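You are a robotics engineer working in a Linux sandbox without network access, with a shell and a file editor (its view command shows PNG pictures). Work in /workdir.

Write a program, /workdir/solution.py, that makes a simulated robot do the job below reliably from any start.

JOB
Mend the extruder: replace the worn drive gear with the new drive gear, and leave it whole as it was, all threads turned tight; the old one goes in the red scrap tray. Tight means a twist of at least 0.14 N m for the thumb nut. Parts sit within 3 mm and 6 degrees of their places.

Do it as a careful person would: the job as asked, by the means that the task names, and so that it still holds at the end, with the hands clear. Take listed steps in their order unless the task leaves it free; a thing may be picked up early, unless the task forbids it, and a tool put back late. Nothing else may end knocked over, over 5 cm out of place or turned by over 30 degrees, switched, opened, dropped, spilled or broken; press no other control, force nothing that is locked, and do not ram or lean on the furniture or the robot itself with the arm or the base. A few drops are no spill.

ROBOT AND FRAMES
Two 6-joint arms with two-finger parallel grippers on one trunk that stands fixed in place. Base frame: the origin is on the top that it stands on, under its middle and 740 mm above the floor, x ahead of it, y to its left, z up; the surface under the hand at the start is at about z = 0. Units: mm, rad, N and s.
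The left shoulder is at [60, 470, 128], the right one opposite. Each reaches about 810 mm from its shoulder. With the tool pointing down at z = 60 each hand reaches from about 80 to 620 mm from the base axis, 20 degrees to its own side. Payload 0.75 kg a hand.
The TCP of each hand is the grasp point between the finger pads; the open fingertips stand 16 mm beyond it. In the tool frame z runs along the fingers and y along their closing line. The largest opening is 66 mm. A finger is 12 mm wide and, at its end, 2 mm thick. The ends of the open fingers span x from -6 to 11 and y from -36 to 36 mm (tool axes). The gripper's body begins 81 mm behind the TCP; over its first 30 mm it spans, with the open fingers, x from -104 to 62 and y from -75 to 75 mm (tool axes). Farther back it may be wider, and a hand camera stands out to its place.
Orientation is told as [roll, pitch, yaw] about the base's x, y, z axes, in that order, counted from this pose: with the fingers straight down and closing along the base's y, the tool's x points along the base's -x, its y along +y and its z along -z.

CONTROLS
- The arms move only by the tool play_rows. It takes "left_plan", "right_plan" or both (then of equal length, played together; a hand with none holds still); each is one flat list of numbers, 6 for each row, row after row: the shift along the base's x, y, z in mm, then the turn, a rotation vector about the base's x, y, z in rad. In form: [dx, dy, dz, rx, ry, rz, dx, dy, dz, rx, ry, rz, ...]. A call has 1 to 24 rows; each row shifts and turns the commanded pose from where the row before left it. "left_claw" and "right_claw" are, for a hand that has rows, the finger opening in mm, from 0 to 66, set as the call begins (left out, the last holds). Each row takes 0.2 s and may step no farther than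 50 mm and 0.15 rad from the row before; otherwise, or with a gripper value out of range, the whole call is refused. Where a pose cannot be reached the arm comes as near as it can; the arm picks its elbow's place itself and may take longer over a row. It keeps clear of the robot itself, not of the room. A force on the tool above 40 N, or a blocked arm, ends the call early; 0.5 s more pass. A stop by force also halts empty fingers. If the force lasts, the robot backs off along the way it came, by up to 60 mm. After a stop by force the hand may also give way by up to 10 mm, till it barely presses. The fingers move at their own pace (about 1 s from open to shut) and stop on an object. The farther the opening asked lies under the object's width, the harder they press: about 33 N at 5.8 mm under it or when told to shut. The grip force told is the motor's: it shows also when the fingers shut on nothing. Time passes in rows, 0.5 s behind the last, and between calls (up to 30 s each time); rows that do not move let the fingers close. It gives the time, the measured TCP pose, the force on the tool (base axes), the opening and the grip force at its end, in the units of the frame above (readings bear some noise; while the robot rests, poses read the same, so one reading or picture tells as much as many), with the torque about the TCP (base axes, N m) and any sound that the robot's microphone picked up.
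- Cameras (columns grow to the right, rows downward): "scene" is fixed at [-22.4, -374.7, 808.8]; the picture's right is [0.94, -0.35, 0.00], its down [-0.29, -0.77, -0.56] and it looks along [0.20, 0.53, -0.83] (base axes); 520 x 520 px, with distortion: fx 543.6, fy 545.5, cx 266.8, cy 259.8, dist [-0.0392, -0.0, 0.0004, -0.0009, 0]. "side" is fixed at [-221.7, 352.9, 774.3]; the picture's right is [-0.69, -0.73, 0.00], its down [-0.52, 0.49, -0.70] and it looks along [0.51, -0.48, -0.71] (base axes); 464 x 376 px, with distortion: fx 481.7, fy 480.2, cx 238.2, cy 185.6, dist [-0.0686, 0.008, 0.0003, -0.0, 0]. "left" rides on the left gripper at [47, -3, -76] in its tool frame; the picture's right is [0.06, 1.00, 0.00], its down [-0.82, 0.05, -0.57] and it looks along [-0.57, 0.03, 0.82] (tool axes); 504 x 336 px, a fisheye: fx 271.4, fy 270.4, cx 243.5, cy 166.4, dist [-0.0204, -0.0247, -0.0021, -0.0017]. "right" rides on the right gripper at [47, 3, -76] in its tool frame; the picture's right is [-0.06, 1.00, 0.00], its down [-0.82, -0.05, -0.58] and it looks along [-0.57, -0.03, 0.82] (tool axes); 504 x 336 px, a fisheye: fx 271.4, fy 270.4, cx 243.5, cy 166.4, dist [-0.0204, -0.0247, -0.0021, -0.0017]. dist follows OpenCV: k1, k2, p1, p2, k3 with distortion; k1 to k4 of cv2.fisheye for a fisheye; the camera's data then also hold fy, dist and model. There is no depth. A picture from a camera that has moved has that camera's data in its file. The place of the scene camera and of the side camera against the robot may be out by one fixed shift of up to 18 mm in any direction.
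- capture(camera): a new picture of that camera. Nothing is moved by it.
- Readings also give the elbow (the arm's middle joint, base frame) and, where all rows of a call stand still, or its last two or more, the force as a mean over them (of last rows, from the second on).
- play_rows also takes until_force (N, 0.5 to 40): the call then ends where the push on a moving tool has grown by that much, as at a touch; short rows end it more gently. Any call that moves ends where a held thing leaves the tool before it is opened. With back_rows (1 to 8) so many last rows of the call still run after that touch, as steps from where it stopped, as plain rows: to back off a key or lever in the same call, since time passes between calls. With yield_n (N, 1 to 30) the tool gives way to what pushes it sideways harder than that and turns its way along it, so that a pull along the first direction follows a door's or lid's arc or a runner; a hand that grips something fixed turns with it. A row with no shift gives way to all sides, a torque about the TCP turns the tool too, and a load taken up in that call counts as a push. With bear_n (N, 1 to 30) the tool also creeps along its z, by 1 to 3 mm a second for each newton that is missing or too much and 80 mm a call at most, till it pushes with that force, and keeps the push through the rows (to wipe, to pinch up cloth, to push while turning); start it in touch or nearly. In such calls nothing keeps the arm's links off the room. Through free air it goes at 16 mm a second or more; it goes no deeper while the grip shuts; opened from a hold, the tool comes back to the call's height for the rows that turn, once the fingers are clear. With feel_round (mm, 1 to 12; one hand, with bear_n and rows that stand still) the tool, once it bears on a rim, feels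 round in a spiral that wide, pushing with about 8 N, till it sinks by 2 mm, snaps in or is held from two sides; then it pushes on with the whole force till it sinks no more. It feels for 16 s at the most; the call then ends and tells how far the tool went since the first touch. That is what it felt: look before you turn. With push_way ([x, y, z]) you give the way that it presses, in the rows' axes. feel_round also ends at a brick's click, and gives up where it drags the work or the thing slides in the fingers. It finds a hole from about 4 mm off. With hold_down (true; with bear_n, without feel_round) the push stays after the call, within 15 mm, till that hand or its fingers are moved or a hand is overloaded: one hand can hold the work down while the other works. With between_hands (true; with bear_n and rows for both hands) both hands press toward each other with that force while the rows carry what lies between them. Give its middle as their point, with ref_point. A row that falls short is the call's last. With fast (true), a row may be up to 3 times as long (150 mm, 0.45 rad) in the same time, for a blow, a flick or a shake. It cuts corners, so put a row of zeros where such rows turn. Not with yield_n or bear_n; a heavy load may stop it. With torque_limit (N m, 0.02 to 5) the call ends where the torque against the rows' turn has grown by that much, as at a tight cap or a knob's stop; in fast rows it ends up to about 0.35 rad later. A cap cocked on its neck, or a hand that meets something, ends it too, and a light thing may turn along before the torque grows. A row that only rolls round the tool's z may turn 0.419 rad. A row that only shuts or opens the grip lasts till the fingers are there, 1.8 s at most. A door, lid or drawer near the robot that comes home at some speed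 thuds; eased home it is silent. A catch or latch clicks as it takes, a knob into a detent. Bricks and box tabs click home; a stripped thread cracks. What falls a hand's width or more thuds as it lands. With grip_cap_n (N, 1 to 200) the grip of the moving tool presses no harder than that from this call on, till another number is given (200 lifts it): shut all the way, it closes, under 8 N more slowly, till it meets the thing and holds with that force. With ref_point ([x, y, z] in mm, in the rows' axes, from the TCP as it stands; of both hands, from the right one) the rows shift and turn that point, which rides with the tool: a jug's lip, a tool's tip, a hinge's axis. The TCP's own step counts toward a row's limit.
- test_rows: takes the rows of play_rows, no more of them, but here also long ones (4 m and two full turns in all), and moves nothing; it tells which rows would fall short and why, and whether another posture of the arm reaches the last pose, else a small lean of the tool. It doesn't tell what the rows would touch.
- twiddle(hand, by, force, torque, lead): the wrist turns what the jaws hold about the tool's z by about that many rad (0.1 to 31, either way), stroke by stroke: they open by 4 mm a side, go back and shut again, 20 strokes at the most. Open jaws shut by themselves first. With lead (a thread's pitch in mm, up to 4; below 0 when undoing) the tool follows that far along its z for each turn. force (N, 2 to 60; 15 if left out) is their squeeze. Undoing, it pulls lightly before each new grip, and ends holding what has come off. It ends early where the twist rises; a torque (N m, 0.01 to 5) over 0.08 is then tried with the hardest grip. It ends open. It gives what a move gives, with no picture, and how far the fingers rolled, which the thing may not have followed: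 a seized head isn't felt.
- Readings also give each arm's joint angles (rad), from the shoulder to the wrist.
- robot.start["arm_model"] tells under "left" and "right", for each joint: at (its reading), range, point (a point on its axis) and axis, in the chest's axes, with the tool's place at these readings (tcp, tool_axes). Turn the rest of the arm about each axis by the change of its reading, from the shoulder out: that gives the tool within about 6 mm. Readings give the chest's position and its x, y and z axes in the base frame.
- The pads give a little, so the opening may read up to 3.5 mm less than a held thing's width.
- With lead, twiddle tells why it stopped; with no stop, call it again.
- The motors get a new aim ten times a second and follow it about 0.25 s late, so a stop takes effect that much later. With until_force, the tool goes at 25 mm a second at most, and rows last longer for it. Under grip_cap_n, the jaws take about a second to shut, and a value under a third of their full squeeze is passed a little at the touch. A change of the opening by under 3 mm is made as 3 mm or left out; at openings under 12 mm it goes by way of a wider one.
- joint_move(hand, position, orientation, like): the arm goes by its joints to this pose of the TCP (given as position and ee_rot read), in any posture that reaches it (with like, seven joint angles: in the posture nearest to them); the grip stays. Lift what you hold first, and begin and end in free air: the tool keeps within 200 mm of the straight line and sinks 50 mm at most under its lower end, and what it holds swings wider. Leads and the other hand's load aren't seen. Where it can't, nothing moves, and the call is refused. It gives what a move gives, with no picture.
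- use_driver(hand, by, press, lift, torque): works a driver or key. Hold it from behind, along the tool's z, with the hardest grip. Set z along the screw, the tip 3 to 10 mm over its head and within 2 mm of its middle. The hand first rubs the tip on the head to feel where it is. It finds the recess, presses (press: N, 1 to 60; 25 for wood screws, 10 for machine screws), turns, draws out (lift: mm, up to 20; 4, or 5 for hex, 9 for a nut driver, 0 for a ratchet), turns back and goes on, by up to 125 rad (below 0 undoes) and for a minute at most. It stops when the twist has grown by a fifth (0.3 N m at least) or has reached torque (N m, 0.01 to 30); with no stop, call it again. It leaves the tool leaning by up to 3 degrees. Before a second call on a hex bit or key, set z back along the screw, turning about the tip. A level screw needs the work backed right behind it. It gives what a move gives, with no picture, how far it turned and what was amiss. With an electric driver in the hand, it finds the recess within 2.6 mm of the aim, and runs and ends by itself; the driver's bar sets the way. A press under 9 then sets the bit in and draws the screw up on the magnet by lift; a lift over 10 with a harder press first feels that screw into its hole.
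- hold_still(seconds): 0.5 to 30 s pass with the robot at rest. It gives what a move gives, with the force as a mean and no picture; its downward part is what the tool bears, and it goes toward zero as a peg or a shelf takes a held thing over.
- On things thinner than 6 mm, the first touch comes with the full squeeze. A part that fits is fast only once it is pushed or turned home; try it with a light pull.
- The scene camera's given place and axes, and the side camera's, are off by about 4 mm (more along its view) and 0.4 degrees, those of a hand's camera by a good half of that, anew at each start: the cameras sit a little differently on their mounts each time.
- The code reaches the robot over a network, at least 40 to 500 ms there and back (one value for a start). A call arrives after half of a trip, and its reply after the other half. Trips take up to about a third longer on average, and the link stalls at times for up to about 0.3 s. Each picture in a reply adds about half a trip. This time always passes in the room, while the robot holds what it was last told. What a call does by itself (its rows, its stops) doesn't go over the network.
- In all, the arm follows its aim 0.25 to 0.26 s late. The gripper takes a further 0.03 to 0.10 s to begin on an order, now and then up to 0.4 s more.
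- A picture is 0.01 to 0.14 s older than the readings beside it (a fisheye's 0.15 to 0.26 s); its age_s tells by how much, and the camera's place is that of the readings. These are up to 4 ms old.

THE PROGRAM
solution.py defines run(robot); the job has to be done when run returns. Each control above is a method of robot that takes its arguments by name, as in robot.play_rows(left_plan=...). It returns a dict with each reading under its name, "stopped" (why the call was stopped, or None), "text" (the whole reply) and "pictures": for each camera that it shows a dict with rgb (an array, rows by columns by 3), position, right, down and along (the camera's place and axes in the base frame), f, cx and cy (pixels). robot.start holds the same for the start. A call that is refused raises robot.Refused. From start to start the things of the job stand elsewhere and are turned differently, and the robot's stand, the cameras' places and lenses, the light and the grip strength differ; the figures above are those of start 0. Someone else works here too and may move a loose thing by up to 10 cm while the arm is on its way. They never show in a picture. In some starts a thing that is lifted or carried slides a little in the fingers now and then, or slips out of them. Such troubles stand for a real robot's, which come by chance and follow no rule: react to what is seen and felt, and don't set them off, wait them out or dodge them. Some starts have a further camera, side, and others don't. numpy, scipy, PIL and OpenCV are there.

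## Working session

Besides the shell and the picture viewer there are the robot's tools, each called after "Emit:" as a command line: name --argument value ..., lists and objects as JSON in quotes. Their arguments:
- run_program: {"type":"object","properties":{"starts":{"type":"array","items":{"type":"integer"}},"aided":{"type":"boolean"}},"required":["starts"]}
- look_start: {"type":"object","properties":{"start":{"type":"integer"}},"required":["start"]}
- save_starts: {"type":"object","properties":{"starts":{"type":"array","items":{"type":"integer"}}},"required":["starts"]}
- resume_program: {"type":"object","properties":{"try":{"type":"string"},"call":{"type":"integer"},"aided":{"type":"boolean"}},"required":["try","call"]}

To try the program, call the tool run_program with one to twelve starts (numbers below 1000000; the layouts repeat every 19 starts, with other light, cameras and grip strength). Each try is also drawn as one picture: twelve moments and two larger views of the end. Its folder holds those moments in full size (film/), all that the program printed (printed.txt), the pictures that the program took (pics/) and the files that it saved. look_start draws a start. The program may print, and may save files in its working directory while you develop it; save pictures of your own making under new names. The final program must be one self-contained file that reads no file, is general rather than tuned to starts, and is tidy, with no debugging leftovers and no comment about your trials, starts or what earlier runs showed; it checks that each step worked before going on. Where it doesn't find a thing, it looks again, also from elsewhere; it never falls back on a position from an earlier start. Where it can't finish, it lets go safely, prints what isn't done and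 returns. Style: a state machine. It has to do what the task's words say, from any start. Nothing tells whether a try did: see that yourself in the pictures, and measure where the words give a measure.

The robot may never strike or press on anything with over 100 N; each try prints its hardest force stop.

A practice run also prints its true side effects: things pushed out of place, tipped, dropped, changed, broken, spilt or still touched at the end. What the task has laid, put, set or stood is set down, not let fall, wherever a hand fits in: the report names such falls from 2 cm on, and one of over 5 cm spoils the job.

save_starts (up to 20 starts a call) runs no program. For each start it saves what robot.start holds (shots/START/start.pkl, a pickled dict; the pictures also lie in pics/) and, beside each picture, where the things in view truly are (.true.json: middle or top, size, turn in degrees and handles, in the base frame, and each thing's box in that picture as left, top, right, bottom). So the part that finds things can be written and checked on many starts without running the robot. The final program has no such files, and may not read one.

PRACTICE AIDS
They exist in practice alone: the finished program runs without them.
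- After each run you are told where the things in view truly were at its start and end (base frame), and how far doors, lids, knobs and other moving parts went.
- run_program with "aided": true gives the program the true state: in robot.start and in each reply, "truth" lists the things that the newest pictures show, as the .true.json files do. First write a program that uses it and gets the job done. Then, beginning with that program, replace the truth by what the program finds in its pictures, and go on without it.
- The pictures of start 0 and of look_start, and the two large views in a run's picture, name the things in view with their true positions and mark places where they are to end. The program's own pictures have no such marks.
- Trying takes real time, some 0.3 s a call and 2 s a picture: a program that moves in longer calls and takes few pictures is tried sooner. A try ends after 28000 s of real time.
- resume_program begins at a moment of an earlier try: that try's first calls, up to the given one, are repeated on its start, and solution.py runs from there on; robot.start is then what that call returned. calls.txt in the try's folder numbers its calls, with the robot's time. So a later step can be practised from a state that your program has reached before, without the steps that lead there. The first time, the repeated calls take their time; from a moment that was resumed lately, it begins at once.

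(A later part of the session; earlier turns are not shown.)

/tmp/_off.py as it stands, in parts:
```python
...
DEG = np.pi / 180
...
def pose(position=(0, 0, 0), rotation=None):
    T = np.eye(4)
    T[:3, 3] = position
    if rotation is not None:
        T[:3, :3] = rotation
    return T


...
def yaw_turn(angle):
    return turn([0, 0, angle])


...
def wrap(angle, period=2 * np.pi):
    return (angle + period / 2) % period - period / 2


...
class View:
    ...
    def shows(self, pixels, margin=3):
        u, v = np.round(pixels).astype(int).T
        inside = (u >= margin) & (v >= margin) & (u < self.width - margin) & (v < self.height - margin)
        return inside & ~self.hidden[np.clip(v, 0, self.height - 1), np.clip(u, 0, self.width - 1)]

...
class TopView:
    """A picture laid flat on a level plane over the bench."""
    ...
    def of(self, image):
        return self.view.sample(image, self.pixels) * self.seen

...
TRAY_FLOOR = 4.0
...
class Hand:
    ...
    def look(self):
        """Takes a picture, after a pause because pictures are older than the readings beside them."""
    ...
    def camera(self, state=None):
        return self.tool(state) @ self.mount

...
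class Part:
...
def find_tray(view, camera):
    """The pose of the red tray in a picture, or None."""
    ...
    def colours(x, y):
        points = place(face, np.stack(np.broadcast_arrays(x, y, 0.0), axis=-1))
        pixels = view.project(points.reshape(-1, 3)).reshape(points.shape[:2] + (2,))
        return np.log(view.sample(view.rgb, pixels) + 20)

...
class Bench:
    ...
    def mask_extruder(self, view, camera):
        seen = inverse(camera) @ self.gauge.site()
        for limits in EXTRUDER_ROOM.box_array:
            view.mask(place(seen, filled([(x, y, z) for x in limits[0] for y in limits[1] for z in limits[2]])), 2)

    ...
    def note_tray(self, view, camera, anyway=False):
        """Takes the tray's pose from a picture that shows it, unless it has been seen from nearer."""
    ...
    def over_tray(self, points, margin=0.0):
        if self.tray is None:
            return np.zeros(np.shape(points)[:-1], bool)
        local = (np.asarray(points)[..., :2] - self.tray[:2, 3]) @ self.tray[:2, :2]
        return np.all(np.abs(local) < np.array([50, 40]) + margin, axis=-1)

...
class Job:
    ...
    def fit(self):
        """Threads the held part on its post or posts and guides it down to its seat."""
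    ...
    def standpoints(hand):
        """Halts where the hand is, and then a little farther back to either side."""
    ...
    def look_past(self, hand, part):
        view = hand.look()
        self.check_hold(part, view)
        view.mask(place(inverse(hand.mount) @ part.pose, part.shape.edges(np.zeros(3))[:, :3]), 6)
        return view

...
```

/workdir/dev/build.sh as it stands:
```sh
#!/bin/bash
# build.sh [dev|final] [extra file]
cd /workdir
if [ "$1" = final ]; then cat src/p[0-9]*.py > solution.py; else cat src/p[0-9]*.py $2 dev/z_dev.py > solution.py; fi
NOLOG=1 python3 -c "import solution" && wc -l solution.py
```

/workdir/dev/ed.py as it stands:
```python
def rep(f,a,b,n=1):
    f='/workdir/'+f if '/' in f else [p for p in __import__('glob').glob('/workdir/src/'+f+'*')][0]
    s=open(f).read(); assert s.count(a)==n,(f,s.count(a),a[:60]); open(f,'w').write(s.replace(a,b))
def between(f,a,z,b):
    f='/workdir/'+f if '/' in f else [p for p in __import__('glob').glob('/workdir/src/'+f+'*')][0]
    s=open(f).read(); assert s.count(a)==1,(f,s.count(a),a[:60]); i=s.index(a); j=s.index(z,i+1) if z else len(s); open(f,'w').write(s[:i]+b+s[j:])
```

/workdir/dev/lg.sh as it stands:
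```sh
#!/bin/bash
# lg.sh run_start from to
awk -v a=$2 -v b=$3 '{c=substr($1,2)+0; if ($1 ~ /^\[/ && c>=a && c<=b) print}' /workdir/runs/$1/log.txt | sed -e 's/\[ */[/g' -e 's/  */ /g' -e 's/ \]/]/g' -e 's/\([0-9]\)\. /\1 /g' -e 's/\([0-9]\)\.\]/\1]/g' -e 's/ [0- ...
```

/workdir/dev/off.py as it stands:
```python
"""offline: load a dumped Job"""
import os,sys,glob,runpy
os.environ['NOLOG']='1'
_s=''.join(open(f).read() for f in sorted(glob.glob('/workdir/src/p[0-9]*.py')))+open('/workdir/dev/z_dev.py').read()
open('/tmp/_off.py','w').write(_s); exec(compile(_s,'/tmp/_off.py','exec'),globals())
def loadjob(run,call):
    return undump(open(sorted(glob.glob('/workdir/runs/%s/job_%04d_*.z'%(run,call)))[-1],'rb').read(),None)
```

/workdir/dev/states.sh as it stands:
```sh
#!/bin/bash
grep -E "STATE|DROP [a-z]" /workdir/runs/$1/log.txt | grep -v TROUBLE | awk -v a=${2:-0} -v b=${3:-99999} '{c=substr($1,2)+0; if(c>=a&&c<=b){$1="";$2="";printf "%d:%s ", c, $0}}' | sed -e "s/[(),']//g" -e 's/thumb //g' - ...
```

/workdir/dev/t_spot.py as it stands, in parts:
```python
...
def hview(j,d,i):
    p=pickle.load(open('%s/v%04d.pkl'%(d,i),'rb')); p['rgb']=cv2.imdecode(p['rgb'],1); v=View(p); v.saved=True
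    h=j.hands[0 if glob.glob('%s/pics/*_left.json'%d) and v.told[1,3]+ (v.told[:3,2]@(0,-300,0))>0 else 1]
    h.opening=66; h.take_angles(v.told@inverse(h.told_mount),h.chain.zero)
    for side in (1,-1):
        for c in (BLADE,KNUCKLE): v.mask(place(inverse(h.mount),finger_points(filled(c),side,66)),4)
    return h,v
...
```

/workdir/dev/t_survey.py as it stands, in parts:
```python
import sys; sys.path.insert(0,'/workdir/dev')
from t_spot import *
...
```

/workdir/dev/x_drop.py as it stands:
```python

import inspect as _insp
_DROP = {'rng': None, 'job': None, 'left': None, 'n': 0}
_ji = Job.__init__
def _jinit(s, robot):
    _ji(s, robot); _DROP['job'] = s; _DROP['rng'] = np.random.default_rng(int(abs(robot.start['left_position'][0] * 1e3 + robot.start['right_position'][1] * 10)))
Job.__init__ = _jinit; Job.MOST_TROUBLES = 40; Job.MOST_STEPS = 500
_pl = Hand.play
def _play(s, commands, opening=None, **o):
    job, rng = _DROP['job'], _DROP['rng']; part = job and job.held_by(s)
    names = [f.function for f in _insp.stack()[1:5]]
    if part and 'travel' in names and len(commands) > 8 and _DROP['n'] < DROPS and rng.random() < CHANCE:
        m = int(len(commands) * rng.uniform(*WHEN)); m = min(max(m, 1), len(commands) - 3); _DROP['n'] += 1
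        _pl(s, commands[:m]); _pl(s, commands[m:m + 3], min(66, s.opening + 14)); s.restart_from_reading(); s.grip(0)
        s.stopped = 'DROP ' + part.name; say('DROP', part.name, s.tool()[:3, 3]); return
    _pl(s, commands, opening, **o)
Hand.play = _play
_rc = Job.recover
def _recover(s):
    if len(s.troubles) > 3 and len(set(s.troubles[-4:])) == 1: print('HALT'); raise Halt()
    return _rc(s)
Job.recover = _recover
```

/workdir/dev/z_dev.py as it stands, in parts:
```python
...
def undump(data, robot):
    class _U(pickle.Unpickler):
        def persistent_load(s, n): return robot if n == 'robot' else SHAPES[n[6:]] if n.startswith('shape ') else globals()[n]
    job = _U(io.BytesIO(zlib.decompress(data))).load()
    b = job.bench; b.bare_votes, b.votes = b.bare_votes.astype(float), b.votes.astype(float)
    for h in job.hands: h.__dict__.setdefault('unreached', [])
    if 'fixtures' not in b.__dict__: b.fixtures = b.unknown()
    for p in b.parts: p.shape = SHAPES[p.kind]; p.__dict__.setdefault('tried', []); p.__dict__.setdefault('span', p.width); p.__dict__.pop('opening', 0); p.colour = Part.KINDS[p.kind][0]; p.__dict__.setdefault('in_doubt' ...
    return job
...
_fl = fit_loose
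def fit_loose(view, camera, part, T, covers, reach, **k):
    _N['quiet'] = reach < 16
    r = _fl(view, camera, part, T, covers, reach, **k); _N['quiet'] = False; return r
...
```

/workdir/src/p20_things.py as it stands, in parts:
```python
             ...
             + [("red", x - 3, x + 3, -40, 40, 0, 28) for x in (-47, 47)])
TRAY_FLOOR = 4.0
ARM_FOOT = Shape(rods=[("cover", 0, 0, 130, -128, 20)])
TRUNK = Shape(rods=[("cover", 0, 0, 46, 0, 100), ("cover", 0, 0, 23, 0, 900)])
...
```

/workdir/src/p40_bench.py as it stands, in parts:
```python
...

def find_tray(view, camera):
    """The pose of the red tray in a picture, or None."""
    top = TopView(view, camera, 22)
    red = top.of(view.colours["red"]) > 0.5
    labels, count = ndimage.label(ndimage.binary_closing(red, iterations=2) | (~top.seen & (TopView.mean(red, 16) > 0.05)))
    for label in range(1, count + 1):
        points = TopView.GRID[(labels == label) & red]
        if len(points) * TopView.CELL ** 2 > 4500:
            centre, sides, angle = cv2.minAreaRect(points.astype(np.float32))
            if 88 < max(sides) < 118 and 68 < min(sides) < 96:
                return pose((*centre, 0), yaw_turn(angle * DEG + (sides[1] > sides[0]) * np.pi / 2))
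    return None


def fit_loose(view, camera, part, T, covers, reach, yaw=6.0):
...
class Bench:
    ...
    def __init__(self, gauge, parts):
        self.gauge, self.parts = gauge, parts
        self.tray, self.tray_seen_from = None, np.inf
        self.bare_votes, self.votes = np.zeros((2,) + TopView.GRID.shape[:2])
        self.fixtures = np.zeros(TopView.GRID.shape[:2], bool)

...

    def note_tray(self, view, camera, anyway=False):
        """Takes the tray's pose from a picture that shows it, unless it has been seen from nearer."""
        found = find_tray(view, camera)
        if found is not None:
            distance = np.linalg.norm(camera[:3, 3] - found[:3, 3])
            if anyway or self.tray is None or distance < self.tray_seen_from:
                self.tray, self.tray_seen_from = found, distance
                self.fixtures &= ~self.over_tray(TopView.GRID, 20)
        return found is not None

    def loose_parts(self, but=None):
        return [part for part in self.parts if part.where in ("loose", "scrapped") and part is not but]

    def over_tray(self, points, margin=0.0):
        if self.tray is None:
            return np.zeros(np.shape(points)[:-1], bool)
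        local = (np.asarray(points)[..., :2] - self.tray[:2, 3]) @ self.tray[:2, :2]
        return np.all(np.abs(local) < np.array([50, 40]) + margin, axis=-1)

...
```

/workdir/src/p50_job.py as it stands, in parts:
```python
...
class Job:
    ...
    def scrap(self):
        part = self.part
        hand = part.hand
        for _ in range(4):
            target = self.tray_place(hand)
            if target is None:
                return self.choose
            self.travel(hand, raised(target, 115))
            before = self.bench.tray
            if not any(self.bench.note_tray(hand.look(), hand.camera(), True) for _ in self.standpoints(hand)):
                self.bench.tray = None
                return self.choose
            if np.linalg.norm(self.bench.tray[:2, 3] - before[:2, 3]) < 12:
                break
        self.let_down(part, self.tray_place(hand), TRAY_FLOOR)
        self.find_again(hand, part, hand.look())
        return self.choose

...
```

View /tmp/v.png

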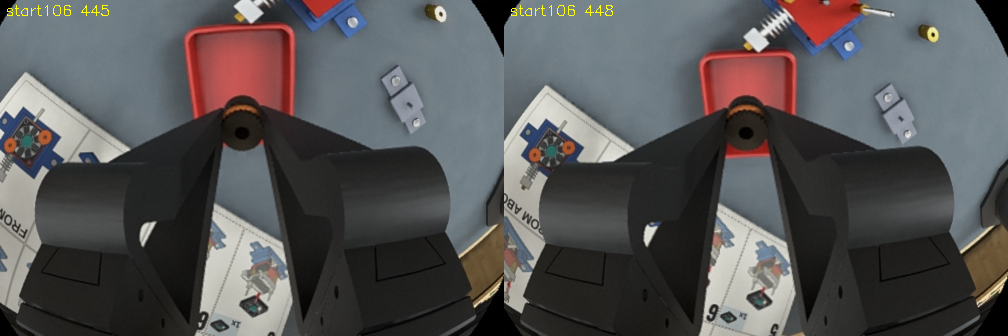

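```bash
cd /workdir; export OMP_NUM_THREADS=1; cat dev/t_survey.py; cat > /tmp/e.py <<'EOF'
import sys; sys.path.insert(0,'/workdir/dev')
from ed import *
between('p40','def find_tray(view, camera):','def fit_loose','''def find_tray(view, camera):
    """The pose of the red tray in a picture, which may hide some of it, and the share of it that shows."""
    top = TopView(view, camera, 22)
    votes = np.where(top.of(view.colours["red"]) > 0.5, 1.0, -1.0 * top.seen).astype(np.float32)
    span = np.arange(-33, 34) * TopView.CELL
    offsets, found = np.stack(np.meshgrid(span, span, indexing="ij"), axis=-1), []
    for yaw in np.arange(0, 180, 4) * DEG:
        inside = np.all(np.abs(offsets @ yaw_turn(yaw)[:2, :2]) < TRAY_HALF, axis=-1).astype(np.float32)
        shares = cv2.filter2D(votes, -1, inside / inside.sum(), borderType=cv2.BORDER_CONSTANT)
        found.append((pose((*TopView.GRID.reshape(-1, 2)[shares.argmax()], 0), yaw_turn(yaw)), shares.max()))
    return max(found, key=lambda fit: fit[1])


''')
between('p40','    def note_tray(','    def loose_parts','''    def note_tray(self, view, camera, anyway=False):
        """Takes the tray's pose from a picture that shows it, unless a nearer or fuller one has shown it."""
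        found, share = find_tray(view, camera)
        vagueness = np.linalg.norm(camera[:3, 3] - found[:3, 3]) + 600 * (1 - share)
        if share > 0.45 and (anyway or self.tray is None or vagueness < self.tray_vagueness):
            self.tray, self.tray_vagueness = found, vagueness
            self.fixtures &= ~self.over_tray(TopView.GRID, 20)
        return share > 0.45

''')
rep('p40','self.tray, self.tray_seen_from = None','self.tray, self.tray_vagueness = None')
rep('p40','np.array([50, 40]) + margin','TRAY_HALF + margin')
rep('p20','TRAY_FLOOR = 4.0\n','TRAY_HALF, TRAY_FLOOR = np.array([50, 40]), 4.0\n')
rep('p50','''            if not any(self.bench.note_tray(hand.look(), hand.camera(), True) for _ in self.standpoints(hand)):
''','''            views = (self.look_past(hand, part) for _ in self.standpoints(hand))
            if not any(self.bench.note_tray(view, hand.camera(), True) for view in views):
''')
rep('dev/z_dev.py',"    if 'fixtures' not in","    b.__dict__.setdefault('tray_vagueness', 300)\n    if 'fixtures' not in")
EOF
python3 /tmp/e.py
cat > dev/t_tray.py <<'EOF'
import sys; sys.path.insert(0,'/workdir/dev')
from t_spot import *
rows=[]
for d in sorted(glob.glob('/workdir/runs/030*')+glob.glob('/workdir/runs/02[67]*')):
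    fs=sorted(glob.glob(d+'/job_*.z'))
    if not fs: continue
    ids=[int(m) for m in re.findall(r'spot new gear .* view (\d+)',open(d+'/log.txt').read()) if int(m)<70]
    j=undump(open(fs[0],'rb').read(),None); out=[]; tr=None; R=[]
    for i in ids:
        h,v=hview(j,d,i); j.bench.mask_extruder(v,h.camera()); t0=time.time(); T,s=find_tray(v,h.camera()); dt=time.time()-t0
        tr=next((t for t in v.picture['truth'] if t['name']=='scrap tray'),tr); R.append((T,s,np.linalg.norm(h.camera()[:3,3]-T[:3,3])+600*(1-s)))
    if tr is None: continue
    best=min((r for r in R if r[1]>.45),key=lambda r:r[2],default=None)
    f=lambda r:'%.2f/%d/%d'%(r[1],np.linalg.norm(r[0][:2,3]-tr['centre'][:2]),abs(wrap(np.degrees(np.arctan2(r[0][1,0],r[0][0,0]))-tr['yaw'],180)))
    print(d[14:],'best',best and f(best),'old %d'%np.linalg.norm(j.bench.tray[:2,3]-tr['centre'][:2]),'|',*[f(r) for r in R if r[1]>.25])
print(dt)
EOF
python3 dev/t_tray.py
```

```text
import sys; sys.path.insert(0,'/workdir/dev')
from t_spot import *
for d in sys.argv[1:]:
    fs=sorted(glob.glob(d+'/job_*.z'))
    if not fs: continue
    first=int(fs[0].split('job_')[1][:4])
    L=re.findall(r'spot new gear.* view (\d+) .* ([\d.]+)\n',open(d+'/log.txt').read()); L=[(int(a),b) for a,b in L if int(a)<=first]
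    out=[]
    for i,old in L:
        j=undump(open(fs[0],'rb').read(),None); h,v=hview(j,d,i); p=j.gear; was=p.centre() if p.pose is not None else np.zeros(3); p.where='lost'
        T,ag=off._sp(j.bench,v,h.camera(),h.finger_covers(),p)
        if ag>0.4 or float(old)>0.4: out.append('%s>%.2f(%.0f)'%(old,ag,np.linalg.norm(place(T,p.middle)-was) if T is not None else -1))
    print(d[5:],*out,flush=True)
026_start21 best 0.90/7/1 old 1 | 0.47/5/1 0.90/7/1 0.49/2/1 0.41/8/1 0.87/8/1 0.90/7/5
026_start22 best 0.99/3/2 old 2 | 0.86/1/2 0.99/3/2 0.65/5/2 0.33/19/78 0.59/3/2 0.90/3/2 0.99/3/2 0.96/3/6
026_start24 best 0.99/5/2 old 3 | 0.97/5/2 0.99/7/2 0.93/7/2 0.71/33/2 0.79/3/2 0.80/3/2 0.99/5/2
026_start25 best 0.97/7/2 old 8 | 0.99/7/6 1.00/5/6 0.78/12/2 0.73/7/2 0.97/7/2 0.99/7/2
026_start26 best 0.95/2/1 old 2 | 0.92/4/3 0.99/4/1 0.99/5/1 0.99/4/1 0.95/2/1 0.93/2/3 1.00/2/3 1.00/2/3
026_start30 best 0.96/5/2 old 4 | 0.76/6/2 0.68/12/2 0.90/15/2 0.96/5/2 0.45/8/90 0.97/5/74
026_start31 best 0.99/2/0 old 7 | 0.51/2/4 0.63/7/0 0.37/6/0 0.68/6/0 0.99/2/0 0.99/8/0 0.67/44/88
026_start35 best 0.99/4/0 old 3 | 0.99/4/4 0.74/15/84 0.43/10/8 0.66/3/0 0.99/4/0 0.99/4/0
027_start23 best 0.99/4/1 old 4 | 0.99/4/1 0.98/2/3 0.70/8/3 0.43/13/1 0.62/2/1 0.99/4/1 0.98/7/3 0.99/8/89
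027_start25 best 0.97/7/2 old 7 | 0.99/7/6 0.99/5/6 0.76/12/2 0.72/7/2 0.97/7/2 0.99/11/2
027_start26 best 0.95/3/1 old 2 | 0.92/4/3 0.99/4/1 0.99/5/1 0.99/5/1 0.95/3/1 0.94/2/3 1.00/2/3 1.00/3/3
027_start27 best 0.99/1/2 old 2 | 0.99/1/2 0.99/5/2 0.98/3/2 0.41/52/86 0.99/1/2 0.99/4/2
027_start28 best 0.93/5/2 old 3 | 0.93/5/2 0.66/2/2
027_start31 best 0.99/6/0 old 8 | 0.47/2/4 0.59/7/0 0.35/7/0 0.71/6/0 0.99/6/0 0.98/6/0 0.62/47/88
027_start32 best 0.85/1/2 old 0 | 0.85/1/2 0.67/5/2 0.99/5/6 1.00/5/6 0.59/13/70
027_start37 best 0.98/5/1 old 6 | 0.90/3/1 1.00/5/5 1.00/9/5 0.62/13/31 0.98/5/1 0.66/11/5 0.96/13/89
030_start102 best 0.94/1/1 old 1 | 0.93/2/1 0.99/2/1 0.99/2/1 0.99/3/1 0.94/1/1 0.94/2/3 1.00/5/3 1.00/8/3
030_start103 best 0.99/4/2 old 3 | 0.99/1/2 0.99/3/2 1.00/5/2 0.36/49/86 0.99/4/2 0.99/5/2
030_start104 best 0.93/2/2 old 2 | 0.93/2/2 0.66/2/2 0.99/0/2 1.00/4/2 0.97/21/2
030_start105 best 0.97/2/0 old 1 | 0.97/2/0 0.99/6/0 1.00/4/0 0.99/3/0 0.97/2/0 0.95/2/0 0.98/4/0
030_start106 best 0.97/4/2 old 2 | 0.72/4/2 0.66/8/2 0.87/10/2 0.97/4/2 0.49/6/86 0.96/7/78
030_start107 best 1.00/6/0 old 5 | 0.45/2/0 0.57/5/0 0.49/6/0 0.73/4/0 1.00/6/0 0.99/6/0 0.57/43/88
030_start108 best 0.88/3/2 old 3 | 0.88/3/2 0.65/7/2 1.00/9/6 1.00/9/6 0.52/17/70
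030_start109 best 0.92/10/1 old 11 | 0.64/4/3 0.99/10/3 0.99/12/3 0.68/26/1 0.92/10/1 0.47/7/3 0.80/6/3
030_start110 best 0.95/4/1 old 5 | 0.39/4/1 0.95/4/1 0.78/4/1 0.72/4/1 0.83/12/1 0.81/21/41
030_start111 best 0.99/2/0 old 4 | 0.57/2/0 0.99/2/0 0.99/4/0 0.99/4/4 0.73/17/88 0.44/12/8
030_start28 best 0.93/2/2 old 1 | 0.93/2/2 0.65/2/2 0.99/2/2 1.00/2/2 0.94/29/2
030_start37 best 0.98/5/1 old 6 | 0.90/4/1 1.00/5/5 1.00/11/5 0.61/13/31 0.98/5/1 0.66/11/5 0.96/13/89
0.6833705902099609
```

```bash
cd /workdir; export OMP_NUM_THREADS=1; W=130 dev/lg.sh 030_start108 866 925 | grep -v "fit [0-9]* frame" | head -60; dev/states.sh 030_start103 400 800
```

```text
867 fit 153 nut ag 0.85 n 113 moved [-0 -0 0.6 0.1 -0 -0]
867 side thumb nut False [(True, 9.45, False), (True, 5.49, False)]
868 move r settle [208.7 -183.2 28.7] miss [-0 -0.3 -0 -0.3 0.2 0.1] F [0.7 0.5 1] op 36.3
869 move r feel [208.7 -183.2 24.2] miss [0.7 0.8 0.2 0.2 -0 0.1] F [-0.2 -0.3 1.3] op 36.3
870 move r feel [208.7 -183.2 19.7] miss [0.6 0.8 0.1 0.2 -0 0.1] F [-0.7 0.9 1.8] op 36.3
870 TRUE thumb nut [204.0, -184.0, 7.0] 0 thought [208.7 -183.2 6.3] 0
871 grip 0 -> 19.9 33.0 F [-0.2 0.1 4.7]
872 move r feel [208.7 -184.5 27.5] miss [1.6 2.5 1.5 0.4 -0.2 -0] F [0.4 0.7 -3] op 19.9
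873 move r feel [208.7 -184.5 35.8] miss [1.5 2 1 0.3 -0.2 -0.1] F [0.1 -0.7 -2] op 19.9
874 move r feel [208.7 -184.5 44.1] miss [1.4 2.1 0.7 0.4 -0.3 -0.1] F [-1 0.7 -1.6] op 19.9
876 fit 154 nut ag 0.86 n 75 moved [-0 0.1 0.1 0.1 -0 -0]
876 hold thumb nut [-1.4 -0 12.9] lean 0.0
876 STATE fit ('thumb nut', 'held')
877 move r travel [138.9 1.1 130.9] miss [0.2 0.8 0.9 0.3 -0.1 -0.1] F [0.4 1.1 1.6] op 19.9
879 fit 155 nut ag 0.83 n 75 moved [-0 -0.1 -0 0 -0 -0]
879 hold thumb nut [-1.4 -0.1 12.8] lean 0.1
880 move r fit [139 1.1 119.9] miss [0.3 0.7 0.3 0.4 -0.1 -0] F [0.9 0.5 1.3] op 19.9
882 fit 157 nut ag 0.83 n 76 moved [-0.1 0 0 0 -0 -0]
882 hold thumb nut [-1.4 -0.2 12.8] lean 0.1
883 move r settle [138.9 1 117.9] miss [-0.5 -0 -0.4 -0 0.1 -0.1] F [0.9 4.6 0.1] op 19.9
884 move r feel [138.9 1 116.4] miss [0.7 0.9 1.9 0.2 -0.1 0.5] F [-0.4 -0.2 1.3] op 19.9
885 move r feel [138.9 1 114.5] miss [-0.6 0.3 0.6 0.1 0.2 0.4] F [0.3 1.6 0.1] op 19.9
886 move r feel [138.9 1 112.6] miss [-0.6 0.1 -0.9 0 0.2 0.4] F [0.3 2.1 1.9] op 19.9
887 move r feel [138.9 1 110.7] miss [-0.6 0.1 -2.8 -0.1 0.2 0.4] F [-0.1 1.6 9] op 19.9
888 move r feel [138.9 1 108.8] miss [-0.7 0 -4.7 -0.2 0.2 0.5] F [-0.3 -1.6 10.3] op 19.9
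889 STOPPED stopped in row 2 (right hand): it sank and bears again, or is held from two sides; the commanded pose is now the measu
889 seek went [-11.16 -8.77 -9.38] F [-0.9 -1.3 0.8]
889 TROUBLE fit Trouble the thumb nut does not go on
889 STATE recover ('thumb nut', 'held')
891 move r feel [128.5 -7.8 108.2] miss [0.2 0.8 1.7 0.4 0 -0.1] F [-0.5 -0.4 -1.5] op 19.9
892 move r feel [128.5 -7.8 112.2] miss [0.1 -0.2 2 0.3 0 -0] F [0.4 -0.1 -1.5] op 19.9
893 move r feel [128.5 -7.8 116.2] miss [0.1 0.3 3 0.5 0 -0] F [-0.6 -0.5 -1.9] op 19.9
894 move r lift [128.4 -8 138] miss [0.1 -0.5 1.8 -0 -0 -0] F [-1 -0.2 -1.9] op 19.9
895 STATE fit ('thumb nut', 'held')
896 move r travel [138.9 1 130.9] miss [0.3 -0 0.6 -0.1 0.2 0.2] F [-0.2 0 0.9] op 19.9
898 fit 159 nut ag 0.89 n 76 moved [-0 0 0 0.1 -0 -0]
898 hold thumb nut [-1.4 -0.2 12.9] lean 0.2
899 move r fit [138.9 0.9 119.9] miss [1.1 0.4 -1 0.2 -0.1 0] F [-0.2 0.5 1.2] op 19.9
901 fit 161 nut ag 0.82 n 76 moved [-0.1 -0 -0 0 0 0]
901 hold thumb nut [-1.4 -0.3 12.8] lean 0.2
902 move r settle [138.9 1 117.9] miss [0.7 -0.5 0.4 -0.1 0.1 0.1] F [-0.1 0.2 1.5] op 19.9
903 move r settle [138.9 1 117.9] miss [-2.3 0.5 0.6 0.1 -0.1 0.1] F [0.1 2.2 -0.2] op 19.9
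904 move r settle [138.9 1 117.9] miss [-0.9 1.9 0.6 0.6 -0.2 -0] F [0.5 1.5 -0.8] op 19.9
905 move r settle [138.9 1 117.9] miss [1.1 -1.3 -0.6 -0.4 0 -0] F [0.5 0.8 -0.5] op 19.9
906 move r settle [138.9 1 117.9] miss [-0.6 -0.7 -0.7 -0.2 0.1 0] F [-0.5 -0.1 0.2] op 19.9
907 move r feel [138.9 1 116.6] miss [-0.6 -0.6 -1.5 -0.2 0.1 0] F [0.9 2.8 1.8] op 19.9
908 move r feel [138.9 1 114.7] miss [0.2 0.8 0.8 -0 -0.1 0] F [-0.5 -0.4 0.9] op 19.9
909 move r feel [138.9 1 112.7] miss [0.3 1 -0.2 0.3 -0.1 -0] F [-0.4 -4.3 0.8] op 19.9
910 move r feel [138.9 1 110.8] miss [0.6 0.6 -1.6 0.1 -0.2 -0] F [-0.8 1.2 2.3] op 19.9
911 move r feel [138.9 1 108.8] miss [1.3 0.6 -0.3 0.1 -0.2 -0.1] F [-0.5 1.6 1.7] op 19.9
912 move r feel [138.9 1 106.9] miss [1.6 0.6 -1.5 0.2 -0.1 -0.1] F [-0.3 0.2 9.5] op 19.9
912 STATE screw_on ('thumb nut', 'started')
913 move r screw_on [137.3 0.4 107.3] miss [0.1 0 -0.9 0 -0 0] F [1.2 3.9 4.2] op 19.9
914 roll 3.00 got 2.99 {'pace': 0.3, 'torque_limit': 0.12} at [137.2 2.6 107.9] F [1.8 3.1 -2] M [0.04 -0.06 0.09] op 19.5
915 grip 36.1 -> 35.5 0.0 F [-1.2 -1 0.2]
916 move r lift [136.3 -0.2 115.9] miss [-0.1 -0.8 -0.1 0.2 -0 0] F [-0.4 -0.5 -1.6] op 35.5
917 roll -3.59 got -3.58 {'torque_limit': 0.35} at [136.3 2.5 119.6] F [0.2 2.4 -0.4] M [0.01 0.01 -0.02] op 35.5
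920 move r settle [139.2 2.4 110.4] miss [0.2 0.6 0.3 -0 -0.1 0] F [-0.3 -0.3 1] op 35.5
921 grip 0 -> 20.3 33.5 F [-1.3 0.7 4.9]
922 move r screw_on [137.8 1.1 107.9] miss [-0 0 -0.9 0 0 0] F [-0.4 0.6 -1.1] op 20.3
410:lift_off spacer fitted 434:set_down spacer held 448:lift_off heat sink fitted 476:set_down heat sink held 491:lift_off worn gear fitted 513:set_down worn gear held 528:pick_up worn gear loose 552:scrap worn gear held 569:pick_up new gear loose 594:fit new gear held 625:check_seat new gear askew 627:pick_up heat sink loose 646:fit heat sink held 678:check_seat heat sink askew 680:pick_up spacer loose 698:fit spacer held 729:check_seat spacer askew 731:pick_up spacer loose 750:fit spacer held 777:check_seat spacer askew 779:pick_up fan loose 798:fit fan held 
```

```bash
cd /workdir; for f in runs/0{19,2[0-9],30}*/log.txt; do awk -v f=$f '/STATE fit/{p=$0} /seek went/{sub(/.*STATE fit/,"",p); s=$0; getline; gsub(/ +/," ",s); print substr(f,6,12),p,s,($0~/TROUBLE/?"FAIL":"ok")}' $f; done | cut -c1-150; grep -c "STATE fit" runs/0{19,2[0-9],30}*/log.txt | awk -F: '{s+=$2}END{print s}'; cat runs/0{2[4-9],30}*/log.txt | grep TROUBLE | grep -v DROP | sed 's/.*TROUBLE//' | cut -c1-90 | sort | uniq -c | sort -rn
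```

```text
021_start0/l  ('thumb nut', 'held') [965 1608] seek went [-0.46 -1.71 -4.66] F [0.8 4.1 5.1] ok
021_start10/  ('thumb nut', 'held') [1088 2178] seek went [-0.15 -1.06 -4.84] F [-2.2 1.2 8.7] ok
021_start17/  ('thumb nut', 'held') [846 1260] seek went [-0.44 -1.97 -4.69] F [ 0. 0.1 -1.5] ok
021_start18/  ('thumb nut', 'held') [1079 1629] seek went [-1.59 2.34 -5.15] F [ 0.8 0.1 -3.2] ok
021_start18/  ('thumb nut', 'held') [1279 1953] seek went [-0.19 1.55 -4.77] F [0.2 0.5 1.1] ok
021_start2/l  ('spacer', 'held') [591 954] seek went [ -1.56 -0.14 -30.77] F [-0.2 1.3 2.6] ok
021_start2/l  ('thumb nut', 'held') [839 1370] seek went [-2.23 -2.63 -5.22] F [-0.4 0.2 -0.4] ok
021_start3/l  ('thumb nut', 'held') [708 972] seek went [-0.86 1.42 -5.02] F [ 0. -0.7 0.3] ok
021_start3/l  ('thumb nut', 'held') [817 1144] seek went [ 1.02 2.12 -4.74] F [1. 0. 2.8] ok
021_start8/l  ('thumb nut', 'held') [952 1430] seek went [-1.7 1.93 -5.02] F [-1. 0.2 0.9] ok
021_start9/l  ('heat sink', 'held') [547 768] seek went [ -1.35 -2.08 -42.61] F [-0.1 0.2 3.7] ok
021_start9/l  ('spacer', 'held') [589 835] seek went [ 2.83 3.03 -30.36] F [0.5 1. 5. ] FAIL
021_start9/l  ('spacer', 'held') [606 865] seek went [ -0.78 -1.49 -30.96] F [ 0.9 -0.9 1.6] ok
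021_start9/l  ('spacer', 'held') [649 933] seek went [ -1.64 -1.62 -31.07] F [0.3 0.1 0.8] ok
021_start9/l  ('thumb nut', 'held') [846 1225] seek went [-1.45 -3.23 -4.82] F [0.2 0.9 1.4] ok
024_start29/  ('new gear', 'held') [1005 1801] seek went [ -1.27 -1.57 -15.54] F [-0.8 0.5 0.4] ok
024_start29/  ('spacer', 'held') [1096 1951] seek went [ -3.05 0.71 -30.59] F [-0.7 -0.9 3.5] ok
024_start29/  ('spacer', 'held') [1134 2023] seek went [ -2.41 -0.32 -30.71] F [-0.5 0.5 1.1] ok
024_start29/  ('thumb nut', 'held') [1219 2168] seek went [-2.69 1.87 -4.86] F [ 0.2 -0.1 -3. ] ok
024_start29/  ('thumb nut', 'held') [1332 2390] seek went [-2.16 -0.91 -4.63] F [-0.1 0.1 -1.9] ok
024_start30/  ('new gear', 'held') [517 800] seek went [ -2.51 -0.64 -16.13] F [ 0.1 -0.6 1.1] ok
025_start14/  ('fan', 'held') [736 1120] seek went [ -0.96 -0.65 -20.01] F [ 0.2 -1.7 4.1] ok
026_start21/  ('spacer', 'held') [735 1219] seek went [ 1.39 -3.5 -30.69] F [-0.6 1.4 2.8] ok
026_start21/  ('spacer', 'held') [784 1287] seek went [ 2.55 4.55 -29.93] F [0.3 1.4 2. ] FAIL
026_start21/  ('spacer', 'held') [842 1386] seek went [ 0.12 -1.17 -31.08] F [-0.7 -0.2 3.2] ok
026_start21/  ('spacer', 'held') [883 1461] seek went [ -0.31 -2.26 -31.12] F [-0.2 0.7 3. ] ok
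026_start24/  ('new gear', 'held') [560 1017] seek went [ -0.53 -1.35 -16. ] F [-1.1 1.5 -1.1] ok
026_start24/  ('spacer', 'held') [661 1199] seek went [ 0.83 1.8 -31.13] F [-0.5 0.1 1.6] ok
026_start26/  ('new gear', 'held') [618 1002] seek went [ 1.07 -0.31 -15.2 ] F [-0.2 1.8 -0.4] ok
026_start30/  ('new gear', 'held') [544 867] seek went [ -1.37 0.3 -15.82] F [-0.6 -0.3 1.5] ok
026_start30/  ('spacer', 'held') [673 1079] seek went [ -1.17 -0.83 -31.02] F [-0.4 1.1 1.7] ok
026_start30/  ('spacer', 'held') [827 1368] seek went [ -0.04 -1.02 -30.83] F [ 0. -0.9 1.3] ok
026_start30/  ('thumb nut', 'held') [1026 1701] seek went [-1.71 -1.69 -5.3 ] F [-0.7 0.9 -0.7] ok
026_start35/  ('new gear', 'held') [587 1028] seek went [ -1.34 2.76 -16.06] F [-0.7 -1. 1.8] ok
026_start35/  ('heat sink', 'held') [633 1120] seek went [ -1.11 3.46 -42.6 ] F [0. 0.5 1.3] ok
026_start35/  ('thumb nut', 'held') [825 1450] seek went [-0.13 1.86 -4.98] F [ 0.3 -0.9 -2.4] ok
026_start35/  ('thumb nut', 'held') [994 1767] seek went [-0.26 1.11 -5.14] F [0. 2.1 2.7] ok
027_start31/  ('new gear', 'held') [531 883] seek went [ -0.88 -1.23 -16.14] F [0.6 1.3 1.7] ok
027_start32/  ('thumb nut', 'held') [1140 1737] seek went [ 1.08 -1.99 -5.09] F [-1.8 -1. 2.5] ok
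030_start102  ('thumb nut', 'held') [862 1252] seek went [-1.15 -1.46 -5.11] F [ 0.9 0.5 -1.9] ok
030_start104  ('heat sink', 'held') [546 934] seek went [ -0.69 -2.36 -41.18] F [-0.1 -0.2 1.2] ok
030_start104  ('spacer', 'held') [591 1020] seek went [ -0.55 -1.72 -30.61] F [-0.5 -1.4 -0.5] ok
030_start104  ('spacer', 'held') [634 1104] seek went [ -0.73 -1.67 -31.09] F [ 0.1 -0.8 1.3] ok
030_start104  ('fan', 'held') [678 1177] seek went [ 0.31 -2.27 -18.59] F [-0.2 -0.8 1.3] ok
030_start105  ('spacer', 'held') [834 1244] seek went [ 0.13 1.74 -30.67] F [-0.8 1.6 1.5] ok
030_start107  ('new gear', 'held') [501 769] seek went [ -0.97 -0.95 -15.83] F [ 0.4 -1.3 2.1] ok
030_start107  ('spacer', 'held') [653 1010] seek went [ 0.02 -1.07 -30.78] F [ 0.4 -1.6 1.1] ok
030_start107  ('fan', 'held') [695 1074] seek went [ -1.02 -2.23 -19.12] F [0. 0.2 3.2] ok
030_start107  ('thumb nut', 'held') [741 1155] seek went [-0.69 -1.3 -4.46] F [-0.8 0.7 0.8] ok
030_start108  ('new gear', 'held') [534 791] seek went [ -1.03 -0.22 -16.26] F [-0.4 -0.3 0.3] ok
030_start108  ('spacer', 'held') [683 1010] seek went [ -0.88 -0.52 -31.11] F [-1.1 -0.7 0.1] ok
030_start108  ('thumb nut', 'held') [889 1340] seek went [-11.16 -8.77 -9.38] F [-0.9 -1.3 0.8] FAIL
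030_start111  ('thumb nut', 'held') [777 1272] seek went [ 2.21 0.92 -4.83] F [-1.2 0.5 0.1] ok
030_start28/  ('new gear', 'held') [538 768] seek went [ -2.28 0.2 -15.73] F [-1. -1.4 3.4] ok
030_start37/  ('spacer', 'held') [621 902] seek went [ -1.06 2.84 -30.78] F [ 0. 0.8 -0.3] ok
308
     18  search Trouble the spacer is not to be seen
     13  pick_up Trouble there is no way to grasp the spacer
     10  pick_up Trouble there is no way to grasp the worn gear
     10  pick_up Trouble the new gear lies the other way up
      8  set_down Trouble there is no free spot for the heat sink
      6  search Trouble the heat sink is not to be seen
      6  lift_off Trouble the fingers did not close on the heat sink
      5  lift_off Trouble the fingers do not get down beside the spacer
      4  search Trouble the extruder cannot be made out
      4  pick_up Trouble there is no way to grasp the thumb nut
      4  pick_up Trouble there is no way to grasp the new gear
      4  lift_off Trouble the fingers do not get down beside the new gear
      3  recover Trouble a pose is out of the right arm's reach
      3  pick_up Trouble the right arm did not get where it was sent
      3  pick_up Trouble a pose is out of the left arm's reach
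      2  set_down Trouble the left arm was stopped: stopped in row 9 (left hand): the held thing l
      2  set_down Trouble the left arm was stopped: stopped in row 12 (left hand): the held thing 
      2  set_down Trouble the left arm did not get where it was sent
      2  pick_up Trouble the left arm did not get where it was sent
      2  pick_up Trouble the heat sink lies the other way up
      1  unscrew Trouble the thumb nut has slipped out of the fingers
      1  set_down Trouble the right arm was stopped: stopped in row 16 (right hand): the held thin
      1  set_down Trouble something is in the way of the worn gear
      1  set_down Trouble something is in the way of the new gear
      1  set_down Trouble a pose is out of the right arm's reach
      1  search Trouble the worn gear is not to be seen
      1  search Trouble the new gear is not to be seen
      1  recover Trouble the left arm was stopped: stopped in row 2 (left hand): the force on the 
      1  prepare Trouble the right camera does not show its fingers
      1  pick_up Trouble the right arm was stopped: stopped in row 20 (right hand): the force on t
      1  pick_up Trouble the fingers did not close on the spacer
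      1  lift_off Trouble the spacer sticks
      1  lift_off Trouble the left arm was stopped: stopped in row 3 (left hand): the held thing l
      1  lift_off Trouble the left arm was stopped: stopped in row 1 (left hand): the held thing l
      1  lift_off Trouble the extruder cannot be made out
      1  lift_off Trouble a pose is out of the left arm's reach
      1  fit Trouble the thumb nut does not go on
      1  fit Trouble the spacer does not go on
      1  fit Trouble the left arm was stopped: stopped in row 9 (left hand): the held thing left t
      1  fit Trouble the left arm was stopped: stopped in row 6 (left hand): the held thing left t
      1  fit Trouble the left arm was stopped: stopped in row 21 (left hand): the held thing left 
      1  check_seat Trouble the spacer does not sit in its place
```

```bash
cd /workdir; export OMP_NUM_THREADS=1; (echo "DROPS, CHANCE, WHEN = 4, 0.3, (0.1, 0.9)"; cat dev/x_drop.py) > /tmp/x.py; dev/build.sh dev /tmp/x.py; df -h /workdir | tail -1; du -sh runs
```

```text
2224 solution.py
/dev/vda        252G  8.4G   73G  11% /
6.6G	runs
```

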